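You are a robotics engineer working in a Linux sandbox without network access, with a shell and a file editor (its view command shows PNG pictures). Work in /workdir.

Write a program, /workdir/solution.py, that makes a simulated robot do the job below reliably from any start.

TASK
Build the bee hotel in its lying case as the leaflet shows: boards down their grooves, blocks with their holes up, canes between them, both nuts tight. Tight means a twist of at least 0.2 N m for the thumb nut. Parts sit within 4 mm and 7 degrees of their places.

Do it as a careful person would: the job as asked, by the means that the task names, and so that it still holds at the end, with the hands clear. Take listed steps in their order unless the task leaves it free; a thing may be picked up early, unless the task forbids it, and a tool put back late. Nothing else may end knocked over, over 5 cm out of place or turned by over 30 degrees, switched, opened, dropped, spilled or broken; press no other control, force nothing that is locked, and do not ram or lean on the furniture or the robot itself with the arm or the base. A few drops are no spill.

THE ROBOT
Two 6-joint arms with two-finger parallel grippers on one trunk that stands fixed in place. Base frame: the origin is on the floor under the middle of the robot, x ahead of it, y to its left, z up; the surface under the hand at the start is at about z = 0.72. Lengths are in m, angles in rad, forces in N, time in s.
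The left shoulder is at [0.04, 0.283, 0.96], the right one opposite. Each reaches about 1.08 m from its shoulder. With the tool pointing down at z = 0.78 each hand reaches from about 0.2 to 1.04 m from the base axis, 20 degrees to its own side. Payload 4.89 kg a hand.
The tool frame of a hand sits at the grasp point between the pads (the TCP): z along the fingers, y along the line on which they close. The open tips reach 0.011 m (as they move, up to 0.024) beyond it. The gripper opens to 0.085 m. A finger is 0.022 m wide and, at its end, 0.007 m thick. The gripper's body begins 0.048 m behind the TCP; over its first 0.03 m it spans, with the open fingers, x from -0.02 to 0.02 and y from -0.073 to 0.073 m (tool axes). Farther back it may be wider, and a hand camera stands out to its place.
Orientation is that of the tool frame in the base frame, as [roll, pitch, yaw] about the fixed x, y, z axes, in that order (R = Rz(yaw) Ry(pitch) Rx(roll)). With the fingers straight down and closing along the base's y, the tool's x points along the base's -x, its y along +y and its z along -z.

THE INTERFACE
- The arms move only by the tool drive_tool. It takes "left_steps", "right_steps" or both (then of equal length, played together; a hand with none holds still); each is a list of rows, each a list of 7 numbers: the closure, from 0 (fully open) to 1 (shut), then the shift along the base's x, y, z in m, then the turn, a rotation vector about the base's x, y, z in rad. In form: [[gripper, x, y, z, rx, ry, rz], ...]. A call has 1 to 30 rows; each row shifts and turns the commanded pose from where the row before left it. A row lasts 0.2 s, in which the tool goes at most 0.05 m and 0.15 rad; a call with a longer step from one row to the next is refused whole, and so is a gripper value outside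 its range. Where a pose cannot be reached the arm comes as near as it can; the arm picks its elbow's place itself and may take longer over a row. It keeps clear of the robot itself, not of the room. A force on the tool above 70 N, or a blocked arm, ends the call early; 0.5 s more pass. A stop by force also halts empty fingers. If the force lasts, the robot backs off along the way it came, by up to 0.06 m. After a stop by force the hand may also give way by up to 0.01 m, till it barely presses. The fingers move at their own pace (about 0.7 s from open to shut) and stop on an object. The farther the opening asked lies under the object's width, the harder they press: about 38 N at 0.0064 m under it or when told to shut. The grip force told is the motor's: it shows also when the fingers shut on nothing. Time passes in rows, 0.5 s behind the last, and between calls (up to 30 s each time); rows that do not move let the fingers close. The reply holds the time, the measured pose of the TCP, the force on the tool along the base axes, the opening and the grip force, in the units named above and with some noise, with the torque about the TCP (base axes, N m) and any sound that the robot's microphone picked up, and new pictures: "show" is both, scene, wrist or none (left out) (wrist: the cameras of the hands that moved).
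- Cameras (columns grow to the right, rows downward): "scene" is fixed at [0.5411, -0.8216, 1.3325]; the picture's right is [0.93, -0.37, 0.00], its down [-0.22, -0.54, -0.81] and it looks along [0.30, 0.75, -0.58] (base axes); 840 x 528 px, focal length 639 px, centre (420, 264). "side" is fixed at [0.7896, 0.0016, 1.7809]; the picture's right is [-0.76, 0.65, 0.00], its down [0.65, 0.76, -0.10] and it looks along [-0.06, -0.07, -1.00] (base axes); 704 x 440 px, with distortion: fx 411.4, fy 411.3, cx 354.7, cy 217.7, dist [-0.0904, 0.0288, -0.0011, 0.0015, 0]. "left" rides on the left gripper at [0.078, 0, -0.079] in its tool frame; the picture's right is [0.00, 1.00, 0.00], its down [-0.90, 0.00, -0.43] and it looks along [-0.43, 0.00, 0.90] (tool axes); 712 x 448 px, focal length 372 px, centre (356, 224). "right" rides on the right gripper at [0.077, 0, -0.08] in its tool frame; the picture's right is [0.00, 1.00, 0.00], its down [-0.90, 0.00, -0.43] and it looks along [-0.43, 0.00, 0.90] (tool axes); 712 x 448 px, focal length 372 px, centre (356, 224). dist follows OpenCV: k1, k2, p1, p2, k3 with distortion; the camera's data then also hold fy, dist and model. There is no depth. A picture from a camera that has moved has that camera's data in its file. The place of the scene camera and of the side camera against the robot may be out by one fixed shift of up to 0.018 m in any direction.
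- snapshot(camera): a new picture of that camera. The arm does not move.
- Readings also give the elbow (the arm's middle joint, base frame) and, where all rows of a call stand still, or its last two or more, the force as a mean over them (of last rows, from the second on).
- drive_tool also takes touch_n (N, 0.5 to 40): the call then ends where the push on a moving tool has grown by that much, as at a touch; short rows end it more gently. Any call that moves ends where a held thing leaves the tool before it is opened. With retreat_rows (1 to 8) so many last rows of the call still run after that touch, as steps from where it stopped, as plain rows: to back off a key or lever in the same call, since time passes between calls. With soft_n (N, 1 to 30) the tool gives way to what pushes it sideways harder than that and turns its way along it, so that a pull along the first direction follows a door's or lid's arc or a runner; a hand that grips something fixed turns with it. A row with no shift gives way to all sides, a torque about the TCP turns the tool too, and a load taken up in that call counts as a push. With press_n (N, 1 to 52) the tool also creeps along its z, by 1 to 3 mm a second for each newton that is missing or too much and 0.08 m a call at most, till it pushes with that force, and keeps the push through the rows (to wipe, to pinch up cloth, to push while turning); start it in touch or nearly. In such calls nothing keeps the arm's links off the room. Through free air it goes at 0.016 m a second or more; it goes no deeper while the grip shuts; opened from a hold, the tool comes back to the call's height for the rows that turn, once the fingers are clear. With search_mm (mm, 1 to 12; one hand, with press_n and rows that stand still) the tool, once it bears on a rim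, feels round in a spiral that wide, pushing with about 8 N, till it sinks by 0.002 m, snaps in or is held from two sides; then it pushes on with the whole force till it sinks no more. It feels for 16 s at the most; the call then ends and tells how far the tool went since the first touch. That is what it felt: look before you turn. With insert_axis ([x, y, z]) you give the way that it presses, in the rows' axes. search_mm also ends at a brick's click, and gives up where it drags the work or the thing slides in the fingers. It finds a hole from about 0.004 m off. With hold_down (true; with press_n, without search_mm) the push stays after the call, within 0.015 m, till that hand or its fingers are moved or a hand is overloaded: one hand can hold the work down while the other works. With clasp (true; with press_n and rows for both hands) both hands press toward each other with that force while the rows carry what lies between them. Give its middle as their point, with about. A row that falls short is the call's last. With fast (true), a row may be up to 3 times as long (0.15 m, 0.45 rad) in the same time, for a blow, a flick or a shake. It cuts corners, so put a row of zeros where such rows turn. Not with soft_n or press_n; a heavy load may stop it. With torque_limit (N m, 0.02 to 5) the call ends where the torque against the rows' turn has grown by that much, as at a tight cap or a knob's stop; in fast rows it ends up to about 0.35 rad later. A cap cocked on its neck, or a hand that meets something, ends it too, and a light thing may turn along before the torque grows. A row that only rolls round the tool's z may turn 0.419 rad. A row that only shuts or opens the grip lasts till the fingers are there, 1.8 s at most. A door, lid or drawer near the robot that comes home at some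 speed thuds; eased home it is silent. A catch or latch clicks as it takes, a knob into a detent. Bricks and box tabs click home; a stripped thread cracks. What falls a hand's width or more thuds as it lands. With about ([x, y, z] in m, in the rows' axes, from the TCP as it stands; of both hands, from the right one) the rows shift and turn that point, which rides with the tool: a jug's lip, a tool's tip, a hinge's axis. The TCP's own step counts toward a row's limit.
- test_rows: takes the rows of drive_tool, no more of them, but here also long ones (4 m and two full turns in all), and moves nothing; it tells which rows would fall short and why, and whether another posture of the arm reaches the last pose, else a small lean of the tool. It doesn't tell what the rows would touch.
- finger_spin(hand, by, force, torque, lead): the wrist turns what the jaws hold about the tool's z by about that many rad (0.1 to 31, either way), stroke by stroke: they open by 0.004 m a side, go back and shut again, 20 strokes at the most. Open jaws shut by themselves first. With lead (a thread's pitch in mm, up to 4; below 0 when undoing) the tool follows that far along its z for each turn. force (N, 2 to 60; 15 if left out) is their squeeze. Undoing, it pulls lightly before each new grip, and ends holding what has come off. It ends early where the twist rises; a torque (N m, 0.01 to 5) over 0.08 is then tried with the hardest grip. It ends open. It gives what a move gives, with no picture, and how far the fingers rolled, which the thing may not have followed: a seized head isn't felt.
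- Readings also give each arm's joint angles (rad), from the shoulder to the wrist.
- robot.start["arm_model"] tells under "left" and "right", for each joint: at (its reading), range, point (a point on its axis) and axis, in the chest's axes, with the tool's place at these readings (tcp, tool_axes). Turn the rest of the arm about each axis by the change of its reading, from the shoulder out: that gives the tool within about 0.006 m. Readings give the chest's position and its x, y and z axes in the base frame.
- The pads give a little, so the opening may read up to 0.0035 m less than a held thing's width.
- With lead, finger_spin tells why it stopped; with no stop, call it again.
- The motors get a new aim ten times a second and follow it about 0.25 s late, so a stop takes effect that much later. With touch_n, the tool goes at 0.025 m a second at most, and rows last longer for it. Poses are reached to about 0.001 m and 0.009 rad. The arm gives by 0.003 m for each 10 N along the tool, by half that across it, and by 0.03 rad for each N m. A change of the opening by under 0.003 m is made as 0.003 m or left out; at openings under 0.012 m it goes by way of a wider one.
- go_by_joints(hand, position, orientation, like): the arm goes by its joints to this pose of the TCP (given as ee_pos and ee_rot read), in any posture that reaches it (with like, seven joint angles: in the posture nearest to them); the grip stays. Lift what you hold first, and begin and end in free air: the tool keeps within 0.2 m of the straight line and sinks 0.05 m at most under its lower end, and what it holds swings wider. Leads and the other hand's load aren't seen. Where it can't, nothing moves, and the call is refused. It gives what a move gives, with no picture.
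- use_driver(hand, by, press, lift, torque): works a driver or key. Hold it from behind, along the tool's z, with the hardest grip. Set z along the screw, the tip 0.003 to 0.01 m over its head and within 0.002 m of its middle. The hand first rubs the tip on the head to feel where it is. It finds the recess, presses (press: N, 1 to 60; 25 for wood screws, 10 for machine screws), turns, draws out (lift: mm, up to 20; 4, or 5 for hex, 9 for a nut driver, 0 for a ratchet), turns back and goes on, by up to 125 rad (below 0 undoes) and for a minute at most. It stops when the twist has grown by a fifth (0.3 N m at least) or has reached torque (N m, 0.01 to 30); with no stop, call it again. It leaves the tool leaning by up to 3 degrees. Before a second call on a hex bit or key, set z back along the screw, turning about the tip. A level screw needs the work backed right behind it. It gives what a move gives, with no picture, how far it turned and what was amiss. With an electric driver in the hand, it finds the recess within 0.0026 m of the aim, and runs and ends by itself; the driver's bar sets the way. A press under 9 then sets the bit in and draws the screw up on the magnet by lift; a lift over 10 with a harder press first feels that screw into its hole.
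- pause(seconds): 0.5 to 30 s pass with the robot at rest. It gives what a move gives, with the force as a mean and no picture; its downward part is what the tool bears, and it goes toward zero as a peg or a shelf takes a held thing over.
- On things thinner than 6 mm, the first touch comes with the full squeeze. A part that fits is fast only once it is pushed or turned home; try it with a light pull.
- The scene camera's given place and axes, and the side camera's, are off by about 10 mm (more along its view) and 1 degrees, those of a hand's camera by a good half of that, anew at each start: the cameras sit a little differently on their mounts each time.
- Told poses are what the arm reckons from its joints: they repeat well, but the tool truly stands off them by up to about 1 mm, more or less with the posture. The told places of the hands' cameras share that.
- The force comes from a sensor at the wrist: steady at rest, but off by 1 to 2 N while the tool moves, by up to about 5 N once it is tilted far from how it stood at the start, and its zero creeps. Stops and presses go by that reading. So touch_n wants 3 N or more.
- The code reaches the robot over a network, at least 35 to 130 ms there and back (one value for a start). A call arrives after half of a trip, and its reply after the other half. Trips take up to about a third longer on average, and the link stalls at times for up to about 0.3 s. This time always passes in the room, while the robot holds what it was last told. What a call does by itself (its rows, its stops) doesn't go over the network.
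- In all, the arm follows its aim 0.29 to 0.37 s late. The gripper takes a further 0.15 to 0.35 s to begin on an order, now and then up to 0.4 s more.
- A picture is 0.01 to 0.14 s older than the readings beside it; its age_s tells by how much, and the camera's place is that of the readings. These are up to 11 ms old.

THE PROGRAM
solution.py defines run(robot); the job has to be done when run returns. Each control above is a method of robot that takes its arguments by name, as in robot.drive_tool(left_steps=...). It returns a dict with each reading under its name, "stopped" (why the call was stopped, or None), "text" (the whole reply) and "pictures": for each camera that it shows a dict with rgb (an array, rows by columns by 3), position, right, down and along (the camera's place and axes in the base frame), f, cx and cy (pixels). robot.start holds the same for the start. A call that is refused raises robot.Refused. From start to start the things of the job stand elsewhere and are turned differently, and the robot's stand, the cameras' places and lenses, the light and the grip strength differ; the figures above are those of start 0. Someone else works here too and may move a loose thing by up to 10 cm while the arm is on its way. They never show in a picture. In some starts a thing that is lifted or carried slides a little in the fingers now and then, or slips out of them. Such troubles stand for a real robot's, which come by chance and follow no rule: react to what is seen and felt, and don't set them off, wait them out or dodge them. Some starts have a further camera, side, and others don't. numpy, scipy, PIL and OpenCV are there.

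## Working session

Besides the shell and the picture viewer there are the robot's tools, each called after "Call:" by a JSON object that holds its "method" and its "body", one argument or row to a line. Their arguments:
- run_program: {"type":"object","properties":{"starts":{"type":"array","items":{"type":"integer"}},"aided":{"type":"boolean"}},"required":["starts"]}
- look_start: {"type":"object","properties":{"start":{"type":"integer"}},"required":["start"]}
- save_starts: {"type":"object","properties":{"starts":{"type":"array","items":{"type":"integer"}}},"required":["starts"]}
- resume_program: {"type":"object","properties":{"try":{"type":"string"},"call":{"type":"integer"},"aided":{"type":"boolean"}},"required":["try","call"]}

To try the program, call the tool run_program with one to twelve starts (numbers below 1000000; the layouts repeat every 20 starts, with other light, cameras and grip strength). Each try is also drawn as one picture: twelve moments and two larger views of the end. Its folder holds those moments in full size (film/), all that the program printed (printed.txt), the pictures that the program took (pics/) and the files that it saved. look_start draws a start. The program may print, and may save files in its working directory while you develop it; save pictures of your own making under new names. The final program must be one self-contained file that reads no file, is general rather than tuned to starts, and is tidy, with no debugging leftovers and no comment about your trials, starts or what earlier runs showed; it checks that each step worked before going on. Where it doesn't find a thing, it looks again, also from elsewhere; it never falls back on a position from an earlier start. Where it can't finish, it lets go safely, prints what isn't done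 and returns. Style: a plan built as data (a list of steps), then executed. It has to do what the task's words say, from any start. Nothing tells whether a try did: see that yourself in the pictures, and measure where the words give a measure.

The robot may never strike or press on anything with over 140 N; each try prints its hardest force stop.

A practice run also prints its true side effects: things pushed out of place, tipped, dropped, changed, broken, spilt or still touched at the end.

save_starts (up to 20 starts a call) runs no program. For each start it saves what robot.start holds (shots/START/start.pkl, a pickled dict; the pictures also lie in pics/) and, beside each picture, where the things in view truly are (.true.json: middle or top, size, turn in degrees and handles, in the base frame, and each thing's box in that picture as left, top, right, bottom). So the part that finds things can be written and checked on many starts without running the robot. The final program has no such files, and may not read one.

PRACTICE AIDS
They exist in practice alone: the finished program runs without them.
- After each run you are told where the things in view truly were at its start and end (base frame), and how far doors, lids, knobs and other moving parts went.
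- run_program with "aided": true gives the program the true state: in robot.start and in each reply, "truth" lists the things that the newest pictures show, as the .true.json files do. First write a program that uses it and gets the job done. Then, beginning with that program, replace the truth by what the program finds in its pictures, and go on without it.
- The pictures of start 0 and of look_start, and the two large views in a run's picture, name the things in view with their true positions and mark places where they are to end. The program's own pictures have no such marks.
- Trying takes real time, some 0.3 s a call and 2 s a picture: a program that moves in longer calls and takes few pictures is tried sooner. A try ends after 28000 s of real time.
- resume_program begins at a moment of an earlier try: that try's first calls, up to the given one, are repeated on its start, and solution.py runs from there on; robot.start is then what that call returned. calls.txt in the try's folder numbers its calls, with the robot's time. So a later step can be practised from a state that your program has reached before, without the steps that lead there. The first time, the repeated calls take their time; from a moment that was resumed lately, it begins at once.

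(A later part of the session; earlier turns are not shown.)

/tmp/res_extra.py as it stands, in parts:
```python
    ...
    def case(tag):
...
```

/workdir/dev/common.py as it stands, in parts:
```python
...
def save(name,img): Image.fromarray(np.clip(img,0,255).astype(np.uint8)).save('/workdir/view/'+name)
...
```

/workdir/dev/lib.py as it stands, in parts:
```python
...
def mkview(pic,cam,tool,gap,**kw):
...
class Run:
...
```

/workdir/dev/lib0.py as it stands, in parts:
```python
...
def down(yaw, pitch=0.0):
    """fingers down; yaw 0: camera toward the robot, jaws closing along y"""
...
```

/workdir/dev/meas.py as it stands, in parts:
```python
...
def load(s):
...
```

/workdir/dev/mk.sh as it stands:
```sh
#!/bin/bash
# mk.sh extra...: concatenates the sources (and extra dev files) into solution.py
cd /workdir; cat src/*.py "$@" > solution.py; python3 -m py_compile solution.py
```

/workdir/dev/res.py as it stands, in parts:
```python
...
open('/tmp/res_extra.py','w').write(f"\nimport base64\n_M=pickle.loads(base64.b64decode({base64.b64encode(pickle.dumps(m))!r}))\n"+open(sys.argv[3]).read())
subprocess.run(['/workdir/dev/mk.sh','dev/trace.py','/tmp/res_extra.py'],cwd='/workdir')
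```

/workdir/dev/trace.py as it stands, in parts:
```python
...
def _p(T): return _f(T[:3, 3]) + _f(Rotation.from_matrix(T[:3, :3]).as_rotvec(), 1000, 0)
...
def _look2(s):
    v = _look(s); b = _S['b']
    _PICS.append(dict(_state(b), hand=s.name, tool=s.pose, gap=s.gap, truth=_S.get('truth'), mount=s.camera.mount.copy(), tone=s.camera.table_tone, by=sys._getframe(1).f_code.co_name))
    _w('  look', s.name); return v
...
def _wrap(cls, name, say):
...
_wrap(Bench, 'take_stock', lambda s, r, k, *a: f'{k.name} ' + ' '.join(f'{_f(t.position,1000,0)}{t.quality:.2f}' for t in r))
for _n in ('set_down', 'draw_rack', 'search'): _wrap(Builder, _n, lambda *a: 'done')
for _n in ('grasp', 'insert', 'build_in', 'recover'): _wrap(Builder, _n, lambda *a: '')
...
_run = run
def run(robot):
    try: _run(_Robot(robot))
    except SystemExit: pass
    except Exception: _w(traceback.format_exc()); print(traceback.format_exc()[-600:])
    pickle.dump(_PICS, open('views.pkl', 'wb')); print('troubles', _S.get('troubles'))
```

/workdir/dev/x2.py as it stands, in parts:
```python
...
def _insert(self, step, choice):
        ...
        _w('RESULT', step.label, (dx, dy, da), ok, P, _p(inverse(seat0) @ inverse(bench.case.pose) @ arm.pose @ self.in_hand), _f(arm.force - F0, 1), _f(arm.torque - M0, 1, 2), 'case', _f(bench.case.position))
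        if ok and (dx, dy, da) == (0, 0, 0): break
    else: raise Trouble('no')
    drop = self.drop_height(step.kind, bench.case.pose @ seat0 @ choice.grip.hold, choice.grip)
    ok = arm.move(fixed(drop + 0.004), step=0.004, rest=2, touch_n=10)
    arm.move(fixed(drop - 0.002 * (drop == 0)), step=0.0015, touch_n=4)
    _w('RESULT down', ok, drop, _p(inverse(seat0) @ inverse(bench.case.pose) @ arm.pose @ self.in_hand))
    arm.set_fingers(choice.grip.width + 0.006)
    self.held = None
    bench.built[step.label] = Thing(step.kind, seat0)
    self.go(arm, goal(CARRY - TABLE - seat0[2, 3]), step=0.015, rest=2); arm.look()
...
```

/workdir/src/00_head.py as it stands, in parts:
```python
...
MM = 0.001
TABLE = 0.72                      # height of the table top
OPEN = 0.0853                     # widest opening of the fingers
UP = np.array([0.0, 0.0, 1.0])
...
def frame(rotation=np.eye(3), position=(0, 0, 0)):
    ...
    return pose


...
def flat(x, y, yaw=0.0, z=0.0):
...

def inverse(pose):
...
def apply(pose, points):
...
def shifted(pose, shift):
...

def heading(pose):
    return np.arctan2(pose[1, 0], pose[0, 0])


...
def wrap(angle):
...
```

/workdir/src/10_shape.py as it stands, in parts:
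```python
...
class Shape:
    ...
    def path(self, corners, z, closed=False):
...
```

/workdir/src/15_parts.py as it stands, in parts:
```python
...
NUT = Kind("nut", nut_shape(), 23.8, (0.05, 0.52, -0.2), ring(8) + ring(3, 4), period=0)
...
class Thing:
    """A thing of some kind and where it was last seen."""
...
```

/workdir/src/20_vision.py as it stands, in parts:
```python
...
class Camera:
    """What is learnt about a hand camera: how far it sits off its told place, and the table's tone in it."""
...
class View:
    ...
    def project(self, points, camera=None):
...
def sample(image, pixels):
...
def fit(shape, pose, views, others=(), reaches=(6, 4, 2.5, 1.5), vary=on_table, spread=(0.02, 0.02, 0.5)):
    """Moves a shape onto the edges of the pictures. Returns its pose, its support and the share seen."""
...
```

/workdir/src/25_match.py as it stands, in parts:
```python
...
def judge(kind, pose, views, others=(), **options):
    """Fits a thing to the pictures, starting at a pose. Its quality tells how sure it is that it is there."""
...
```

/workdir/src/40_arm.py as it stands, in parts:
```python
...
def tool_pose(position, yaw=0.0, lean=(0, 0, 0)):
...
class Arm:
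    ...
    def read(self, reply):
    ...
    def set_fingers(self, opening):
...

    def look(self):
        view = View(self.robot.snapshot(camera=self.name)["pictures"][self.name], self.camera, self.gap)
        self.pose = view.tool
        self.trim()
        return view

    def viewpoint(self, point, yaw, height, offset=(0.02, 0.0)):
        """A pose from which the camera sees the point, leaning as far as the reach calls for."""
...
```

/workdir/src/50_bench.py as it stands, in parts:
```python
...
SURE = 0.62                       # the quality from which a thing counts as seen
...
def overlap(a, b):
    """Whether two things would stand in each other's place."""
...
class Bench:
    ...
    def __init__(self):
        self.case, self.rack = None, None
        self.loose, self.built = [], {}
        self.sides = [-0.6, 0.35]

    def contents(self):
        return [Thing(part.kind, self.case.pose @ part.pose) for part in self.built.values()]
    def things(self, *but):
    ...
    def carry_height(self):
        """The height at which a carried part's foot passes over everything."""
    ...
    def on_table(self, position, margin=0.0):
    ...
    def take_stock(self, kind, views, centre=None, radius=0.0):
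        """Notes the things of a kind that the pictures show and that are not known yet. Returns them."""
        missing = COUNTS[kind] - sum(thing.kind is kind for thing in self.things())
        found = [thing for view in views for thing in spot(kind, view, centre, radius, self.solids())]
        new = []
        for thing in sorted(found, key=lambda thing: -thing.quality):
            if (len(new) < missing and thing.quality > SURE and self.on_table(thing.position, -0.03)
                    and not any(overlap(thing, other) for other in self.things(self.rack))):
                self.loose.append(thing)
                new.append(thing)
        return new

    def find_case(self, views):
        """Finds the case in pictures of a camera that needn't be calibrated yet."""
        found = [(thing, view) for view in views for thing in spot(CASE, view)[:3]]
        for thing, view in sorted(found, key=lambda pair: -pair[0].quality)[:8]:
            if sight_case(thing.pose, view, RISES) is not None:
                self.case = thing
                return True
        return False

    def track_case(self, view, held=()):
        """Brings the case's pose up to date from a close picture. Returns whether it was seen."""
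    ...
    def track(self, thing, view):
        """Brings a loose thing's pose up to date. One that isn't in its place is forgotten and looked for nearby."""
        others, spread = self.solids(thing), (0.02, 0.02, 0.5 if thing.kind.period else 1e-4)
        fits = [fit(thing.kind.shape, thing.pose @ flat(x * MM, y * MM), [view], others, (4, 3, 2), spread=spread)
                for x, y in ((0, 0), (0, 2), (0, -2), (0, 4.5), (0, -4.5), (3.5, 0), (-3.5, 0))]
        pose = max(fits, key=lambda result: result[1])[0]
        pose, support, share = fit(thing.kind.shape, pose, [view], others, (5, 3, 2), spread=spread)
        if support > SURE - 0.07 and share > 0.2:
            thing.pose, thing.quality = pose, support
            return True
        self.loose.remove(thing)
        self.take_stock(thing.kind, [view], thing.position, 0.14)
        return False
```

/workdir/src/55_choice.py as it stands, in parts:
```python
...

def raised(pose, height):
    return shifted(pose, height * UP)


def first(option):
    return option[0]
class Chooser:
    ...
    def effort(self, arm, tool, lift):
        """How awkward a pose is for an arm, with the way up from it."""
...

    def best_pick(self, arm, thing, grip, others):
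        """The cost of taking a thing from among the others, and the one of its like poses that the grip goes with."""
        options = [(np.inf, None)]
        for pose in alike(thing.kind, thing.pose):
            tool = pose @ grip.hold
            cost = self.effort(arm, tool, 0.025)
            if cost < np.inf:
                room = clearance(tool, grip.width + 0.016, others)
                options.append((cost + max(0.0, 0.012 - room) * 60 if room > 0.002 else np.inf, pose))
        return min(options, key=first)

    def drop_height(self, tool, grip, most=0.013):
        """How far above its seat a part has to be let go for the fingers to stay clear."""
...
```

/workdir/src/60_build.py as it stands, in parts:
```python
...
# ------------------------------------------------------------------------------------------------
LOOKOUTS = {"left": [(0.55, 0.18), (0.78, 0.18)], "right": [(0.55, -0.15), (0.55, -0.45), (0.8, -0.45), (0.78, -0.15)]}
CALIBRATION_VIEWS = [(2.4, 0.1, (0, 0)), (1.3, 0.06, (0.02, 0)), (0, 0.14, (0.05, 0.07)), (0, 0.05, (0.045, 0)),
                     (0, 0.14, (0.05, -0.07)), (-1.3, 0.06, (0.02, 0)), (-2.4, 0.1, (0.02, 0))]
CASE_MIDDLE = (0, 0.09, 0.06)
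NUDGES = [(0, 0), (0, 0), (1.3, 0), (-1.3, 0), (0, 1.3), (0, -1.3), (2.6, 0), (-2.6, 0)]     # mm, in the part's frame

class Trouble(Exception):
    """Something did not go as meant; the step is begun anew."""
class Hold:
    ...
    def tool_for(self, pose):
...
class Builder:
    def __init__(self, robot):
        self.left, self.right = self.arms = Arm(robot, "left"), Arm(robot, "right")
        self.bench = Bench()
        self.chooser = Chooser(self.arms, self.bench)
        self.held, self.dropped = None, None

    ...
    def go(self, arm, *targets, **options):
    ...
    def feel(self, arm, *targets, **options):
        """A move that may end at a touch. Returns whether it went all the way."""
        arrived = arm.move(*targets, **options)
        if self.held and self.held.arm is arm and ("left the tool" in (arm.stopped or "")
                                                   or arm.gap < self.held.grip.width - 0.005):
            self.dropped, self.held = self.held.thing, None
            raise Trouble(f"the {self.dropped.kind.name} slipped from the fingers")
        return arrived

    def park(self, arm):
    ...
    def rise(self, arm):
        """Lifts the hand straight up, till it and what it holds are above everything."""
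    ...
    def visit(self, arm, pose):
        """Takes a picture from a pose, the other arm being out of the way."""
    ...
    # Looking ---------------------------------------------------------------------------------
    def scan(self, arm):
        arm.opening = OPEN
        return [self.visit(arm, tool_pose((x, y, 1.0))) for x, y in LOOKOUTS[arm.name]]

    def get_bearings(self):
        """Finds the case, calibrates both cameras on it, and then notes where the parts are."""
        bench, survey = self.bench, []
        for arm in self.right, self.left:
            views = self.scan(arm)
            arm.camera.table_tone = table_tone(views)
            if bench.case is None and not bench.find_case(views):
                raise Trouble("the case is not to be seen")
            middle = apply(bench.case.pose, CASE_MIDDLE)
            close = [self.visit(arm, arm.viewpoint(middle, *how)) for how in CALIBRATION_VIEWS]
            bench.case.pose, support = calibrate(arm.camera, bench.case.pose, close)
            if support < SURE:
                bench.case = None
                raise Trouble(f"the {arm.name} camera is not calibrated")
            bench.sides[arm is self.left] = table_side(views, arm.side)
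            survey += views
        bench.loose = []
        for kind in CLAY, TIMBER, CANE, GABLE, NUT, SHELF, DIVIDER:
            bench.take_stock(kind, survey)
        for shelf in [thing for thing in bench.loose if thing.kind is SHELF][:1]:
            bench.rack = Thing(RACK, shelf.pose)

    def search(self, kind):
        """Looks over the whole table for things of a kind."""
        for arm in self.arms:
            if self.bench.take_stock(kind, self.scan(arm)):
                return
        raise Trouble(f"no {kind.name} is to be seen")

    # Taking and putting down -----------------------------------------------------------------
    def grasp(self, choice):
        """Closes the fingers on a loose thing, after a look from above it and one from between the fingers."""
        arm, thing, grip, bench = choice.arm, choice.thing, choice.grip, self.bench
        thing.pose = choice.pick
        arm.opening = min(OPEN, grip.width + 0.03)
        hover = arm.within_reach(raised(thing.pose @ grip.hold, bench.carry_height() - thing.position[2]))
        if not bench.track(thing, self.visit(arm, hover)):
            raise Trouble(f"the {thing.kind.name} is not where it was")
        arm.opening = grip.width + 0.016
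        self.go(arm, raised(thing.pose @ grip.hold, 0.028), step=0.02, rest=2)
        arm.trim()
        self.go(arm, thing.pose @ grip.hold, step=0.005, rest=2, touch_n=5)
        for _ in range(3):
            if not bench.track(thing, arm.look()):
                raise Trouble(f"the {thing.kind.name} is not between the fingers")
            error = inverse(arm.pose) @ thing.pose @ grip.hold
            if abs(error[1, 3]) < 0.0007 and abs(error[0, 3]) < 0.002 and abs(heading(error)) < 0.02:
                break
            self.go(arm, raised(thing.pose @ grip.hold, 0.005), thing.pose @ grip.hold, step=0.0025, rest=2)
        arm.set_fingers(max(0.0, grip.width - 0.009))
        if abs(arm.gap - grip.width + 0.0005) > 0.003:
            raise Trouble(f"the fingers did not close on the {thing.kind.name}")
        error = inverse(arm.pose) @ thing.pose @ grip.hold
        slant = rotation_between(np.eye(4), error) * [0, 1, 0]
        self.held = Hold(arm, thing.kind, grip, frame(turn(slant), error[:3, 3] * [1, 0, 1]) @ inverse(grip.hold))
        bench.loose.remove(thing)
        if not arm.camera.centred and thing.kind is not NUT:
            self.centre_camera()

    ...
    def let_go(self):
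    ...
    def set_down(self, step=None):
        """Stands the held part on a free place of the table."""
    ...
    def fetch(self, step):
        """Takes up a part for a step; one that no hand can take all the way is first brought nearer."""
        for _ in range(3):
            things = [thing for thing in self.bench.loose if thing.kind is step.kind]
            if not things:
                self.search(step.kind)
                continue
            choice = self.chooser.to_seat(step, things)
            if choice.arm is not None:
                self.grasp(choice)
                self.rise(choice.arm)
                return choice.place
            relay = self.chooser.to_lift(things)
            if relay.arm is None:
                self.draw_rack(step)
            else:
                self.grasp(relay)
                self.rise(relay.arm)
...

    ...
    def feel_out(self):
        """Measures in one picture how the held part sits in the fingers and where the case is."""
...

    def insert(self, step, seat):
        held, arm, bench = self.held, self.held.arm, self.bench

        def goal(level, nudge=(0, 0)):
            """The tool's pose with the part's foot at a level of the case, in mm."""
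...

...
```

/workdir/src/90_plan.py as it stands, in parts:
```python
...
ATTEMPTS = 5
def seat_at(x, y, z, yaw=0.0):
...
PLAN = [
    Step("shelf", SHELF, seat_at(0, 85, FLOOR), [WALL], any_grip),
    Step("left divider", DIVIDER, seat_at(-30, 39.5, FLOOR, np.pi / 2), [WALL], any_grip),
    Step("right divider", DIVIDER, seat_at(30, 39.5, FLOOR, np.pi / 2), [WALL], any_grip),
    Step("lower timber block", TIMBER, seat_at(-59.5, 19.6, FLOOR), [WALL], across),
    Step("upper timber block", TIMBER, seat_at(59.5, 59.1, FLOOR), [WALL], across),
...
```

Call:
{"method": "resume_program", "body": {
  "try": "013_start54",
  "call": 437
}}

```text
start 54: the program ran to its end; ended at 940 s after 24 calls; force stops 0; side effects: bh nut1 is still touched; picture: runs/014_start54/film.png
truly, at the start (base frame, m): hotel case middle [0.768, -0.175, 0.754], turned -179.0 degrees; grooved shelf middle [0.939, 0.109, 0.75], turned -88.0 degrees; divider middle [0.889, 0.167, 0.75], turned -88.0 degrees; divider middle [0.892, 0.047, 0.75], turned -88.0 degrees; timber block middle [0.841, -0.364, 0.752], turned -100.0 degrees; timber block middle [0.855, -0.469, 0.752], turned -87.0 degrees; clay block middle [0.925, -0.327, 0.752], turned -90.0 degrees; clay block middle [0.946, -0.4, 0.752], turned -90.0 degrees; bamboo cane middle [0.71, -0.028, 0.753], turned -58.0 degrees; bamboo cane middle [0.76, 0.045, 0.753], turned -95.0 degrees; bamboo cane middle [0.705, 0.11, 0.753], turned -120.0 degrees; bamboo cane middle [0.811, -0.017, 0.753], turned -95.0 degrees; bamboo cane middle [0.653, 0.073, 0.753], turned -80.0 degrees; bamboo cane middle [0.828, 0.141, 0.753], turned 68.0 degrees; yellow gable middle [0.651, -0.383, 0.733], turned 127.0 degrees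; thumb nut middle [0.758, 0.26, 0.732], turned -91.0 degrees
truly, at the end (base frame, m): hotel case middle [0.768, -0.173, 0.754], turned -179.0 degrees; grooved shelf middle [0.768, -0.169, 0.753], turned -178.0 degrees; divider middle [0.797, -0.122, 0.753], turned -89.0 degrees; divider middle [0.737, -0.125, 0.753], turned 91.0 degrees; timber block middle [0.826, -0.102, 0.76], turned 1.0 degrees; timber block middle [0.708, -0.144, 0.76], turned 2.0 degrees; clay block middle [0.827, -0.14, 0.76], turned 2.0 degrees; clay block middle [0.707, -0.105, 0.76], turned 1.0 degrees; bamboo cane middle [0.754, -0.124, 0.761], turned -59.0 degrees; bamboo cane middle [0.755, -0.151, 0.761], turned -106.0 degrees; bamboo cane middle [0.78, -0.149, 0.761], turned -129.0 degrees; bamboo cane middle [0.78, -0.122, 0.761], turned -34.0 degrees; bamboo cane middle [0.753, -0.098, 0.761], turned -93.0 degrees; bamboo cane middle [0.779, -0.096, 0.761], turned 52.0 degrees; yellow gable middle [0.77, -0.215, 0.783], turned -179.0 degrees; thumb nut middle [0.758, 0.26, 0.732], turned -91.0 degrees
troubles None
```

```bash
cd /workdir && cut -c1-330 runs/014_start54/log.txt | sed -E 's/  +/ /g' | grep -v look
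```

```text
[ 438 0.0] start (765.3 -82.7 720.0)(-0 0 -3111)
[ 439 902.7] finger_spin {'hand': 'right', 'by': 3.0, 'force': 15, 'torque': 0.15, 'lead': 1.0} (810.3 -191.9 818.3) F (-0.1 0.3 0.8) M (-0.05 0.01 -0.01) g 0.0384 j6 0.239 | fingers rolled: 0.0 / strokes: 2 / stopped: the twist at the wrist rose to the torque asked for
[ 440 902.7] after 0.15 (765.3 -83.0 719.9)(-0 0 -3111)
[ 441 916.0] finger_spin {'hand': 'right', 'by': 3.0, 'force': 15, 'torque': 0.3, 'lead': 1.0} (810.3 -191.8 818.3) F (-0.7 0.0 0.8) M (0.01 -0.07 -0.02) g 0.0384 j6 0.442 | fingers rolled: 0.0 / strokes: 2 / stopped: the twist at the wrist rose to the torque asked for
[ 442 916.0] after 0.3 (765.1 -82.7 719.7)(0 0 -3111)
[ 443 917.9] r n3 (810.2 -191.8 818.4) e (0.6 0.1 0.1) (0 0 0) F (-0.2 0.2 0.6) Mz -0.02 g25.3/23 
[ 443 917.9] M0 [-0.03 -0.12 -0.02]
[ 444 919.4] r n4 (810.2 -191.8 818.4) e (0.6 0.1 0.1) (2 -1 7) F (-1.0 -0.7 1.2) Mz 0.18 g25.3/23 
[ 444 919.4] M [0.08 0.03 0.18] yaw -0.333732994104446
[ 445 920.9] r n4 (810.2 -191.8 818.4) e (0.6 0.1 0.1) (2 -1 8) F (-1.3 -0.2 1.1) Mz 0.20 g25.6/23 
[ 445 920.9] M [ 0.13 -0.16 0.2 ] yaw -0.3627329941044458
[ 446 922.4] r n4 (810.2 -191.8 818.3) e (0.6 0.1 -0.0) (2 0 8) F (0.4 -0.1 0.7) Mz 0.25 g25.6/23 
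[ 446 922.4] M [-0.06 0.01 0.25] yaw -0.3927251970226113
[ 447 924.0] r n4 (810.2 -191.8 818.3) e (0.6 0.1 -0.0) (4 -2 8) F (-1.2 0.0 0.3) Mz 0.17 g25.6/23 
[ 447 924.0] M [ 0.13 -0.14 0.17] yaw -0.4227149926586929
[ 448 924.0] turning (765.3 -82.8 719.9)(0 0 -3112)
[ 449 925.6] r n4 (810.2 -191.8 818.3) e (0.6 -0.0 -0.3) (5 1 9) F (-0.7 -0.1 0.3) Mz 0.16 g25.6/23 
[ 449 925.6] M [ 0.11 -0.14 0.16] yaw -0.4516946019728104
[ 450 927.1] r n4 (810.2 -191.8 818.3) e (0.6 -0.0 -0.3) (4 -0 7) F (-1.2 0.0 1.1) Mz 0.12 g26.0/23 
[ 450 927.1] M [ 0.04 -0.03 0.12] yaw -0.48370139881259794
[ 451 928.6] r n4 (810.2 -191.7 818.3) e (0.6 0.1 -0.3) (2 -0 6) F (-0.3 -0.2 0.9) Mz 0.17 g26.0/23 
[ 451 928.6] M [ 0.09 -0.13 0.17] yaw -0.5147251970226115
[ 452 930.2] r n4 (810.2 -191.7 818.3) e (0.6 0.1 -0.3) (3 -2 5) F (0.1 0.2 0.5) Mz 0.15 g26.0/23 
[ 452 930.2] M [ 0. -0.11 0.15] yaw -0.5457149926586926
[ 453 930.2] turning (765.2 -82.9 719.9)(0 0 -3111)
[ 454 931.8] r n4 (810.2 -191.7 818.3) e (0.6 0.2 -0.1) (4 0 3) F (0.1 0.3 0.2) Mz 0.15 g26.0/23 
[ 454 931.8] M [-0.1 0. 0.15] yaw -0.5777093993806375
[ 455 933.4] r n4 (810.2 -191.7 818.3) e (0.6 0.2 -0.1) (4 -1 0) F (-0.1 -0.1 0.1) Mz 0.15 g26.0/23 
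[ 455 933.4] M [-0.04 -0.04 0.15] yaw -0.6107013988125977
[ 456 934.9] r n4 (810.3 -191.6 818.2) e (0.7 0.3 -0.2) (1 1 2) F (-0.1 0.1 0.4) Mz 0.13 g26.0/23 
[ 456 934.9] M [-0.11 0. 0.13] yaw -0.638742198603548
[ 457 936.4] r n4 (810.3 -191.6 818.2) e (0.7 0.3 -0.2) (-0 0 0) F (-0.4 0.1 -0.2) Mz 0.05 g26.0/23 
[ 457 936.4] M [ 0.09 -0.15 0.05] yaw -0.6707509958308743
[ 458 936.4] turning (765.3 -82.9 719.9)(0 0 -3112)
[ 459 938.1] r n4 (810.3 -191.6 818.2) e (0.8 0.2 -0.1) (2 -1 3) F (0.3 0.3 0.4) Mz 0.08 g25.6/23 
[ 459 938.1] M [ 0. -0.05 0.08] yaw -0.6977251970226117
[ 460 939.6] r n4 (810.3 -191.6 818.2) e (0.8 0.2 -0.1) (1 -1 3) F (-0.7 0.0 1.4) Mz 0.06 g25.6/22 
[ 460 939.6] M [ 0.05 -0.01 0.06] yaw -0.7277329941044456
[ 461 939.6] end (765.4 -82.8 720.0)(0 0 -3113)
```

```bash
cd /workdir && grep -ho "g[0-9.]*/[1-9][0-9]*" runs/011_start6/log.txt | head -0; for s in 6 21 29 33 38 54; do echo -n "$s: "; grep -ho "g[0-9.]*/[1-9][0-9]" runs/011_start$s/log.txt | cut -d/ -f2 | sort -n | tail -1; done; for s in 3 10; do echo -n "$s: "; grep -ho "g[0-9.]*/[1-9][0-9]" runs/010_start$s/log.txt | cut -d/ -f2 | sort -n | tail -1; done
python - <<'E'
import sys; sys.path.insert(0,'dev')
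from lib import *
R=Run('014_start54')
fs=sorted((x for x in glob.glob(R.dir+'/pics/*.png')),key=lambda x:int(x.split('/')[-1].split('_')[0]))
ims=[]
for i,m in enumerate(R.meta):
    f=fs[i+len(fs)-len(R.meta)][:-4]; pic=json.load(open(f+'.json')); pic['rgb']=np.array(Image.open(f+'.png').convert('RGB'))
    cam=Camera(); cam.mount=m['mount'].copy(); cam.table_tone=m['tone']; v=mkview(pic,cam,m['tool'],m['gap'])
    p,s,sh=fit(NUT.shape,m['case']@seat_at(-42,110,59),[v],(),(3,2,1.5),freely,[.001,.001,.001,1e-5,1e-5,1e-5])
    # unrolled chamfer + flank
    rows=[]
    a=np.linspace(0,2*np.pi,1080,False)
    for r,z in [(11+k*.15,24) for k in range(8)]+[(12.15+.85*k/10,24-1.4*k/10) for k in range(10)]+[(13,22.6-k*.3) for k in range(28)]:
        P=apply(p,np.c_[r*np.cos(a),r*np.sin(a),0*a+z]*MM); rows.append(sample(v.rgb,v.project(P)[None])[0])
    ims.append(cv2.resize(np.array(rows),None,fx=1.3,fy=2)); print(m['call'],s)
Image.fromarray(np.vstack(ims).astype(np.uint8)).save('view/a.png')
E
```

```text
6: 43
21: 24
29: 33: 26
38: 36
54: 23
3: 44
10: 38
438 0.7761081811095057
440 0.7660208455325721
442 0.7853395689117899
448 0.8068674242114633
453 0.8039865201253396
458 0.8006794980629708
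461 0.8141257315152124
```

View /workdir/view/a.png

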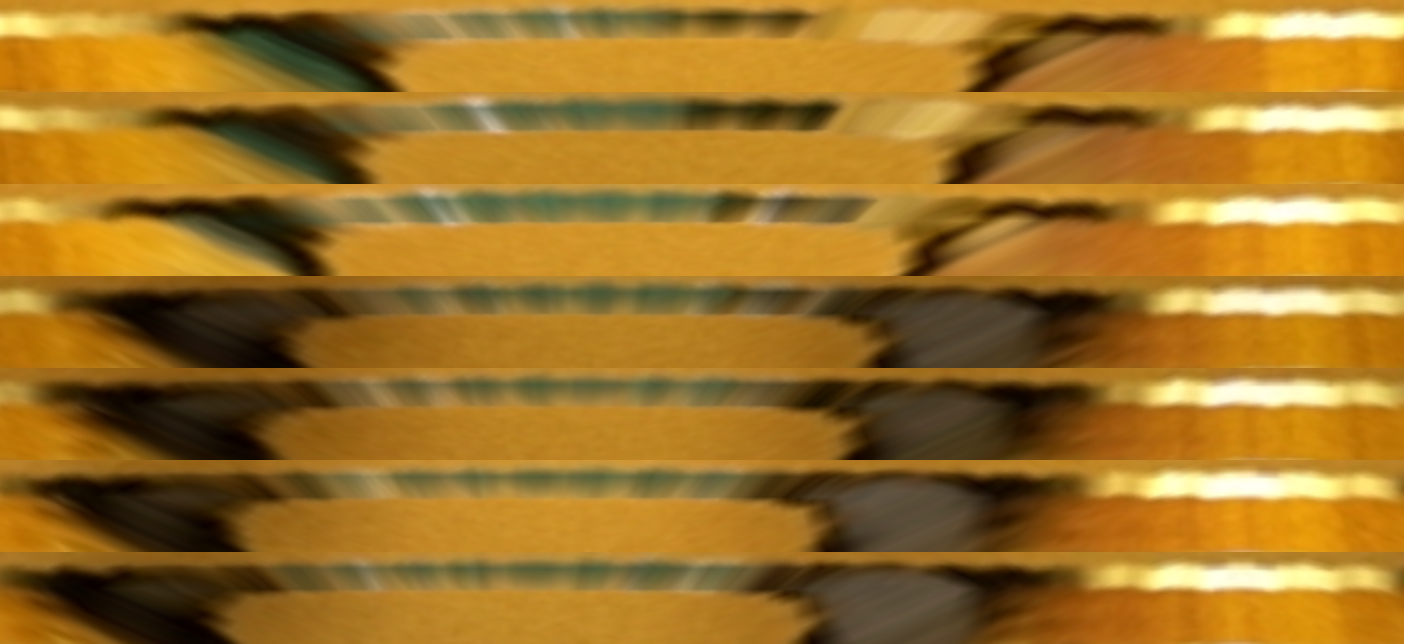

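```bash
cd /workdir
python - <<'E'
p='src/60_build.py'; s=open(p).read()
head=s[:s.index("    def insert(self, step, seat):")]
tail='''    def goal(self, seat, level, nudge=(0, 0)):
        """The tool's pose with the held part over its seat, its foot at a level of the case (mm)."""
        return self.held.tool_for(self.bench.case.pose @ seat @ flat(*np.multiply(nudge, MM), z=level * MM - seat[2, 3]))

    def level(self):
        return (inverse(self.bench.case.pose) @ self.held.thing.pose)[2, 3] / MM

    def lower(self, step, seat, nudge):
        """Lowers the held part past the rims, by feel. Returns whether it got all the way down."""
        arm = self.held.arm
        drop = min(0.013, self.chooser.drop_height(self.goal(seat, seat[2, 3] / MM), self.held.grip))
        bottom = THREAD if step.kind is NUT else (seat[2, 3] + drop) / MM
        for rim in step.rims:
            if not self.feel(arm, self.goal(seat, rim + 2.5, nudge), self.goal(seat, max(rim - 4, bottom + 1.5), nudge),
                             step=0.0016, touch_n=5):
                return self.level() < bottom + 1.8
        if self.level() > bottom + 7:
            self.feel(arm, self.goal(seat, bottom + 4), step=0.004, touch_n=10)
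        for force in 5, 12:
            if self.level() > bottom + 12:
                break
            self.feel(arm, self.goal(seat, bottom - 3 * (drop == 0)), step=0.0015, touch_n=force)
            if self.level() < bottom + 1.8:
                return True
        return False

    def insert(self, step, seat):
        """Brings the held part to its seat, or a nut onto its stud, trying again beside where it catches."""
        arm, bench, rim = self.held.arm, self.bench, step.rims[0]
        self.go(arm, self.goal(seat, (bench.carry_height() - TABLE) / MM + 6), rest=3)
        self.feel_out()
        for nudge in NUDGES:
            if self.level() < rim + 13:
                self.go(arm, raised(arm.aim, (rim + 16 - self.level()) * MM), step=0.006)
            self.go(arm, self.goal(seat, rim + 13, nudge), step=0.006)
            self.go(arm, self.goal(seat, rim + 7, nudge), step=0.002, rest=3)
            self.feel_out()
            if self.lower(step, seat, nudge):
                bench.built[step.label] = Thing(step.kind, seat)
                return
        raise Trouble(f"the {step.label} does not go in")

    def inspect(self, step, view):
        """How far a built part stands above its seat. One that isn't there is struck off."""
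        bench = self.bench
        if not bench.track_case(view):
            raise Trouble("the case is not to be seen")
        height = bench.height_of(step.label, [view])
        if height is None:
            bench.lost = (bench.case.pose @ bench.built.pop(step.label).pose)[:3, 3]
            raise Trouble(f"the {step.label} is not in its place")
        return height

    def screw_down(self, step):
        """Turns the nut that the hand has just put on its stud, till it is down and tight."""
        arm, grip, bench, self.held = self.held.arm, self.held.grip, self.bench, None
        angle = 2 * np.pi
        for _ in range(5):
            reply = arm.spin(angle, TIGHT, PITCH)
            height = self.inspect(step, arm.look())
            if "torque asked for" in reply and height < 0.002:
                self.rise(arm)
                return
            nut = raised(bench.case.pose @ step.seat, height + 0.0005)
            target = frame(arm.aim[:3, :3], (nut @ grip.hold)[:3, 3])
            self.go(arm, raised(target, 0.003), target, step=0.0015, rest=2)
            angle = 2 * np.pi * min(3.0, max(height, 0) / PITCH + 1)
        raise Trouble(f"the {step.label} does not get tight")

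    def recover(self):
        """Puts down what is held and brings the hands above the work."""
        if self.held:
            self.rise(self.held.arm)
            self.set_down()
        for arm in self.arms:
            if arm.pose[2, 3] - 0.03 < self.bench.carry_height():
                arm.set_fingers(min(OPEN, arm.gap + 0.006))
                self.rise(arm)

    def build_in(self, step):
        if step.label in self.bench.built:
            return
        self.insert(step, self.fetch(step))
        arm = self.held.arm
        if step.kind is NUT:
            self.screw_down(step)
        else:
            self.let_go()
            self.go(arm, rest=2)
            self.inspect(step, arm.look())


'''
s=head+tail
s=s.replace('''NUDGES = [''','''THREAD, PITCH = 64.8, 0.001       # the level (mm) at which a nut's thread takes, and its pitch
TIGHT = 0.3                       # the twist to which the nuts are tightened, N m
NUDGES = [''')
s=s.replace('''LOOKOUTS = {"left": [(0.55, 0.18), (0.78, 0.18)], "right": [(0.55, -0.15), (0.55, -0.45), (0.8, -0.45), (0.78, -0.15)]}
''','''LOOKOUTS = [       # x, y and yaw of the hand: for a first survey, and for further ones
    {"left": [(0.55, 0.18, 0), (0.78, 0.18, 0)],
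     "right": [(0.55, -0.15, 0), (0.55, -0.45, 0), (0.8, -0.45, 0), (0.78, -0.15, 0)]},
    {"left": [(0.84, 0.24, 0), (0.84, 0.06, 0), (0.46, 0.06, 0), (0.62, 0.16, 0.9)],
     "right": [(0.84, -0.1, 0), (0.84, -0.3, 0), (0.84, -0.56, 0), (0.62, -0.52, -0.9), (0.46, -0.32, 0)]}]
''')
s=s.replace('''            self.dropped, self.held = self.held.thing, None
            raise Trouble(f"the {self.dropped.kind.name} slipped from the fingers")''','''            part, self.held = self.held.thing, None
            self.bench.lost = part.position
            raise Trouble(f"the {part.kind.name} slipped from the fingers")''')
s=s.replace("self.held, self.dropped = None, None","self.held = None")
s=s.replace('''    def scan(self, arm):
        arm.opening = OPEN
        return [self.visit(arm, tool_pose((x, y, 1.0))) for x, y in LOOKOUTS[arm.name]]
''','''    def scan(self, arm, lookouts):
        arm.opening = OPEN
        return [self.visit(arm, tool_pose((x, y, 1.0), yaw)) for x, y, yaw in lookouts[arm.name]]
''')
s=s.replace("views = self.scan(arm)\n","views = self.scan(arm, LOOKOUTS[0])\n")
old=s[s.index("    def search(self, kind):"):s.index("    # Taking and putting down")]
new='''    def look_at(self, point, count):
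        """Pictures of a place from up to `count` sides, one after the other."""
        for arm, pose in self.chooser.viewpoints(point)[:count]:
            arm.opening = OPEN
            yield self.visit(arm, pose)

    def search(self, kind):
        """Looks for a thing of a kind: first where one got lost, then over the whole table."""
        bench = self.bench
        lost, bench.lost = bench.lost, None
        if lost is not None and any(bench.take_stock(kind, [view]) for view in self.look_at(lost, 3)):
            return
        for lookouts in LOOKOUTS[::-1]:
            for arm in self.arms[::-1]:
                if bench.take_stock(kind, self.scan(arm, lookouts)):
                    return
                for hint in bench.hints[:2]:
                    if any(bench.take_stock(kind, [view], hint.position, 0.05) for view in self.look_at(hint.position, 1)):
                        return
        raise Trouble(f"no {kind.name} is to be seen")

'''
s=s.replace(old,new)
s=s.replace('''            things = [thing for thing in self.bench.loose if thing.kind is step.kind]
            if not things:
''','''            things = [thing for thing in self.bench.loose if thing.kind is step.kind]
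            if not things or self.bench.lost is not None:
''').replace("        for _ in range(3):\n            things = [","        for _ in range(5):\n            things = [")
open(p,'w').write(s)

p='src/55_choice.py'; s=open(p).read()
s=s.replace('''    def best_pick(''','''    def viewpoints(self, point):
        """Arms and poses for looks at a place from different sides, the easiest first."""
        point, chosen = np.array([point[0], point[1], TABLE + 0.04]), []
        options = [(arm, yaw, arm.viewpoint(point, yaw, 0.14, (0.03, 0.0)))
                   for arm in self.arms for yaw in np.arange(-3, 3.1, 0.5)]
        costs = [self.effort(arm, pose, 0.0) - arm.side * point[1] for arm, _, pose in options]
        for cost, (arm, yaw, pose) in sorted(zip(costs, options), key=first):
            if cost < np.inf and all(abs(wrap(yaw - other[1])) > 1.6 for other in chosen):
                chosen.append((arm, yaw, pose))
        return [(arm, pose) for arm, _, pose in chosen]

    def best_pick(''')
open(p,'w').write(s)

p='src/50_bench.py'; s=open(p).read()
s=s.replace('''        self.sides = [-0.6, 0.35]
''','''        self.sides = [-0.6, 0.35]
        self.lost, self.hints = None, []      # where a part went missing; what may be parts but wasn't seen well
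''')
old=s[s.index("        new = []\n"):s.index("    def find_case(")]
new='''        new, self.hints = [], []
        for thing in sorted(found, key=lambda thing: -thing.quality):
            if (len(new) < missing and thing.quality > SURE / 2 and self.on_table(thing.position, -0.03)
                    and not any(overlap(thing, other) for other in self.things(self.rack) + self.hints)):
                if thing.quality > SURE:
                    self.loose.append(thing)
                    new.append(thing)
                else:
                    self.hints.append(thing)
        return new

'''
s=s.replace(old,new)
s=s.replace('''        self.take_stock(thing.kind, [view], thing.position, 0.14)
        return False
''','''        if not self.take_stock(thing.kind, [view], thing.position, 0.14):
            self.lost = thing.position
        return False

    def height_of(self, label, views):
        """How far above its seat the pictures show a built part, or None if they don't show it there."""
        part = self.built[label]
        others = [(other.kind.shape, self.case.pose @ other.pose) for other in self.built.values() if other is not part]
        slack = 1e-5 if part.kind is NUT else 0.0003
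        found = [judge(part.kind, raised(self.case.pose @ part.pose, height * MM), views, [self.case.solid, *others],
                       reaches=(3, 2, 1.5), vary=freely, spread=[slack, slack, 0.003, 1e-5, 1e-5, 30 * slack])
                 for height in (0, 3, 6, 10, 14, 19, 25, 32, 40, 50)]
        best = max(found, key=lambda thing: thing.quality)
        self.dev = [round(thing.quality, 2) for thing in found], (inverse(self.case.pose @ part.pose) @ best.pose)
        return (inverse(self.case.pose @ part.pose) @ best.pose)[2, 3] if best.quality > 0.2 else None
''')
open(p,'w').write(s)

p='src/40_arm.py'; s=open(p).read()
s=s.replace('''    def look(self):''','''    def spin(self, angle, torque, pitch):
        """Turns what is between the fingers, following its thread. Returns the robot's account of it."""
        self.read(self.robot.finger_spin(hand=self.name, by=float(angle), torque=torque, lead=pitch / MM))
        self.opening = self.gap
        return self.text

    def look(self):''')
open(p,'w').write(s)
p='src/00_head.py'; s=open(p).read()
s=s.replace('''def heading(''','''def raised(pose, height):
    return shifted(pose, height * UP)


def heading(''')
open(p,'w').write(s)
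p='src/55_choice.py'; s=open(p).read()
s=s.replace('''def raised(pose, height):
    return shifted(pose, height * UP)


''','')
open(p,'w').write(s)

p='dev/trace.py'; s=open(p).read()
s=s.replace("for _n in ('set_down',","_wrap(Bench, 'height_of', lambda s, r, l, *a: f'{l} {r if r is None else round(r*1e3,1)} {s.dev[0]} {_p(s.dev[1])}')\nfor _n in ('set_down',")
s=s.replace("by=sys._getframe(1).f_code.co_name","by=sys._getframe(1).f_code.co_name+'/'+sys._getframe(2).f_code.co_name")
s=s.replace("""print('troubles', _S.get('troubles'))""","""print('troubles', _S.get('troubles'), 'built', len(_S['b'].bench.built))""")
open(p,'w').write(s)
E
grep -n "def move" -A6 src/40_arm.py
```

```text
95:    def move(self, *targets, step=0.04, rest=0, **options):
96-        poses = [self.aim]
97-        for target in targets:
98-            poses += self.between(poses[-1], target, step, 0.135)
99-        return self.drive(poses[1:] + [poses[-1]] * rest, **options)
100-
101-    def set_fingers(self, opening):
```

```bash
cd /workdir && python - <<'E'
p='src/60_build.py'; s=open(p).read()
s=s.replace('''            part, self.held = self.held.thing, None
            self.bench.lost = part.position
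            raise Trouble(f"the {part.kind.name} slipped from the fingers")''','''            self.bench.lost, self.held = self.held.thing, None
            raise Trouble(f"the {self.bench.lost.kind.name} slipped from the fingers")''')
s=s.replace("if lost is not None and any(bench.take_stock(kind, [view]) for view in self.look_at(lost, 3)):","if lost and any(bench.take_stock(kind, [view]) for view in self.look_at(lost.position, 3)):")
s=s.replace('''            if not things or self.bench.lost is not None:
                self.search(step.kind)
''','''            if self.bench.lost or not things:
                self.search((self.bench.lost or step).kind)
''')
s=s.replace("bench.lost = (bench.case.pose @ bench.built.pop(step.label).pose)[:3, 3]","bench.lost = Thing(step.kind, bench.case.pose @ bench.built.pop(step.label).pose)")
open(p,'w').write(s)
p='src/50_bench.py'; s=open(p).read()
s=s.replace("self.lost = thing.position","self.lost = thing").replace("# where a part went missing; what","# a part that went missing; what")
open(p,'w').write(s)
p='src/90_plan.py'; s=open(p).read()
s=s[:s.index("def run(robot):")]+'''def run(robot):
    builder = Builder(robot)
    builder.get_bearings()
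    for step in PLAN:
        for attempt in range(ATTEMPTS):
            try:
                builder.recover()
                builder.build_in(step)
                break
            except Trouble as trouble:
                print(f"{step.label}: {trouble}")
                if "to be seen" in str(trouble) and "case" not in str(trouble):
                    return
        else:
            return
    for arm in builder.arms:
        builder.park(arm)
'''
open(p,'w').write(s)
E
dev/mk.sh dev/trace.py
```

```text
(no output)
```

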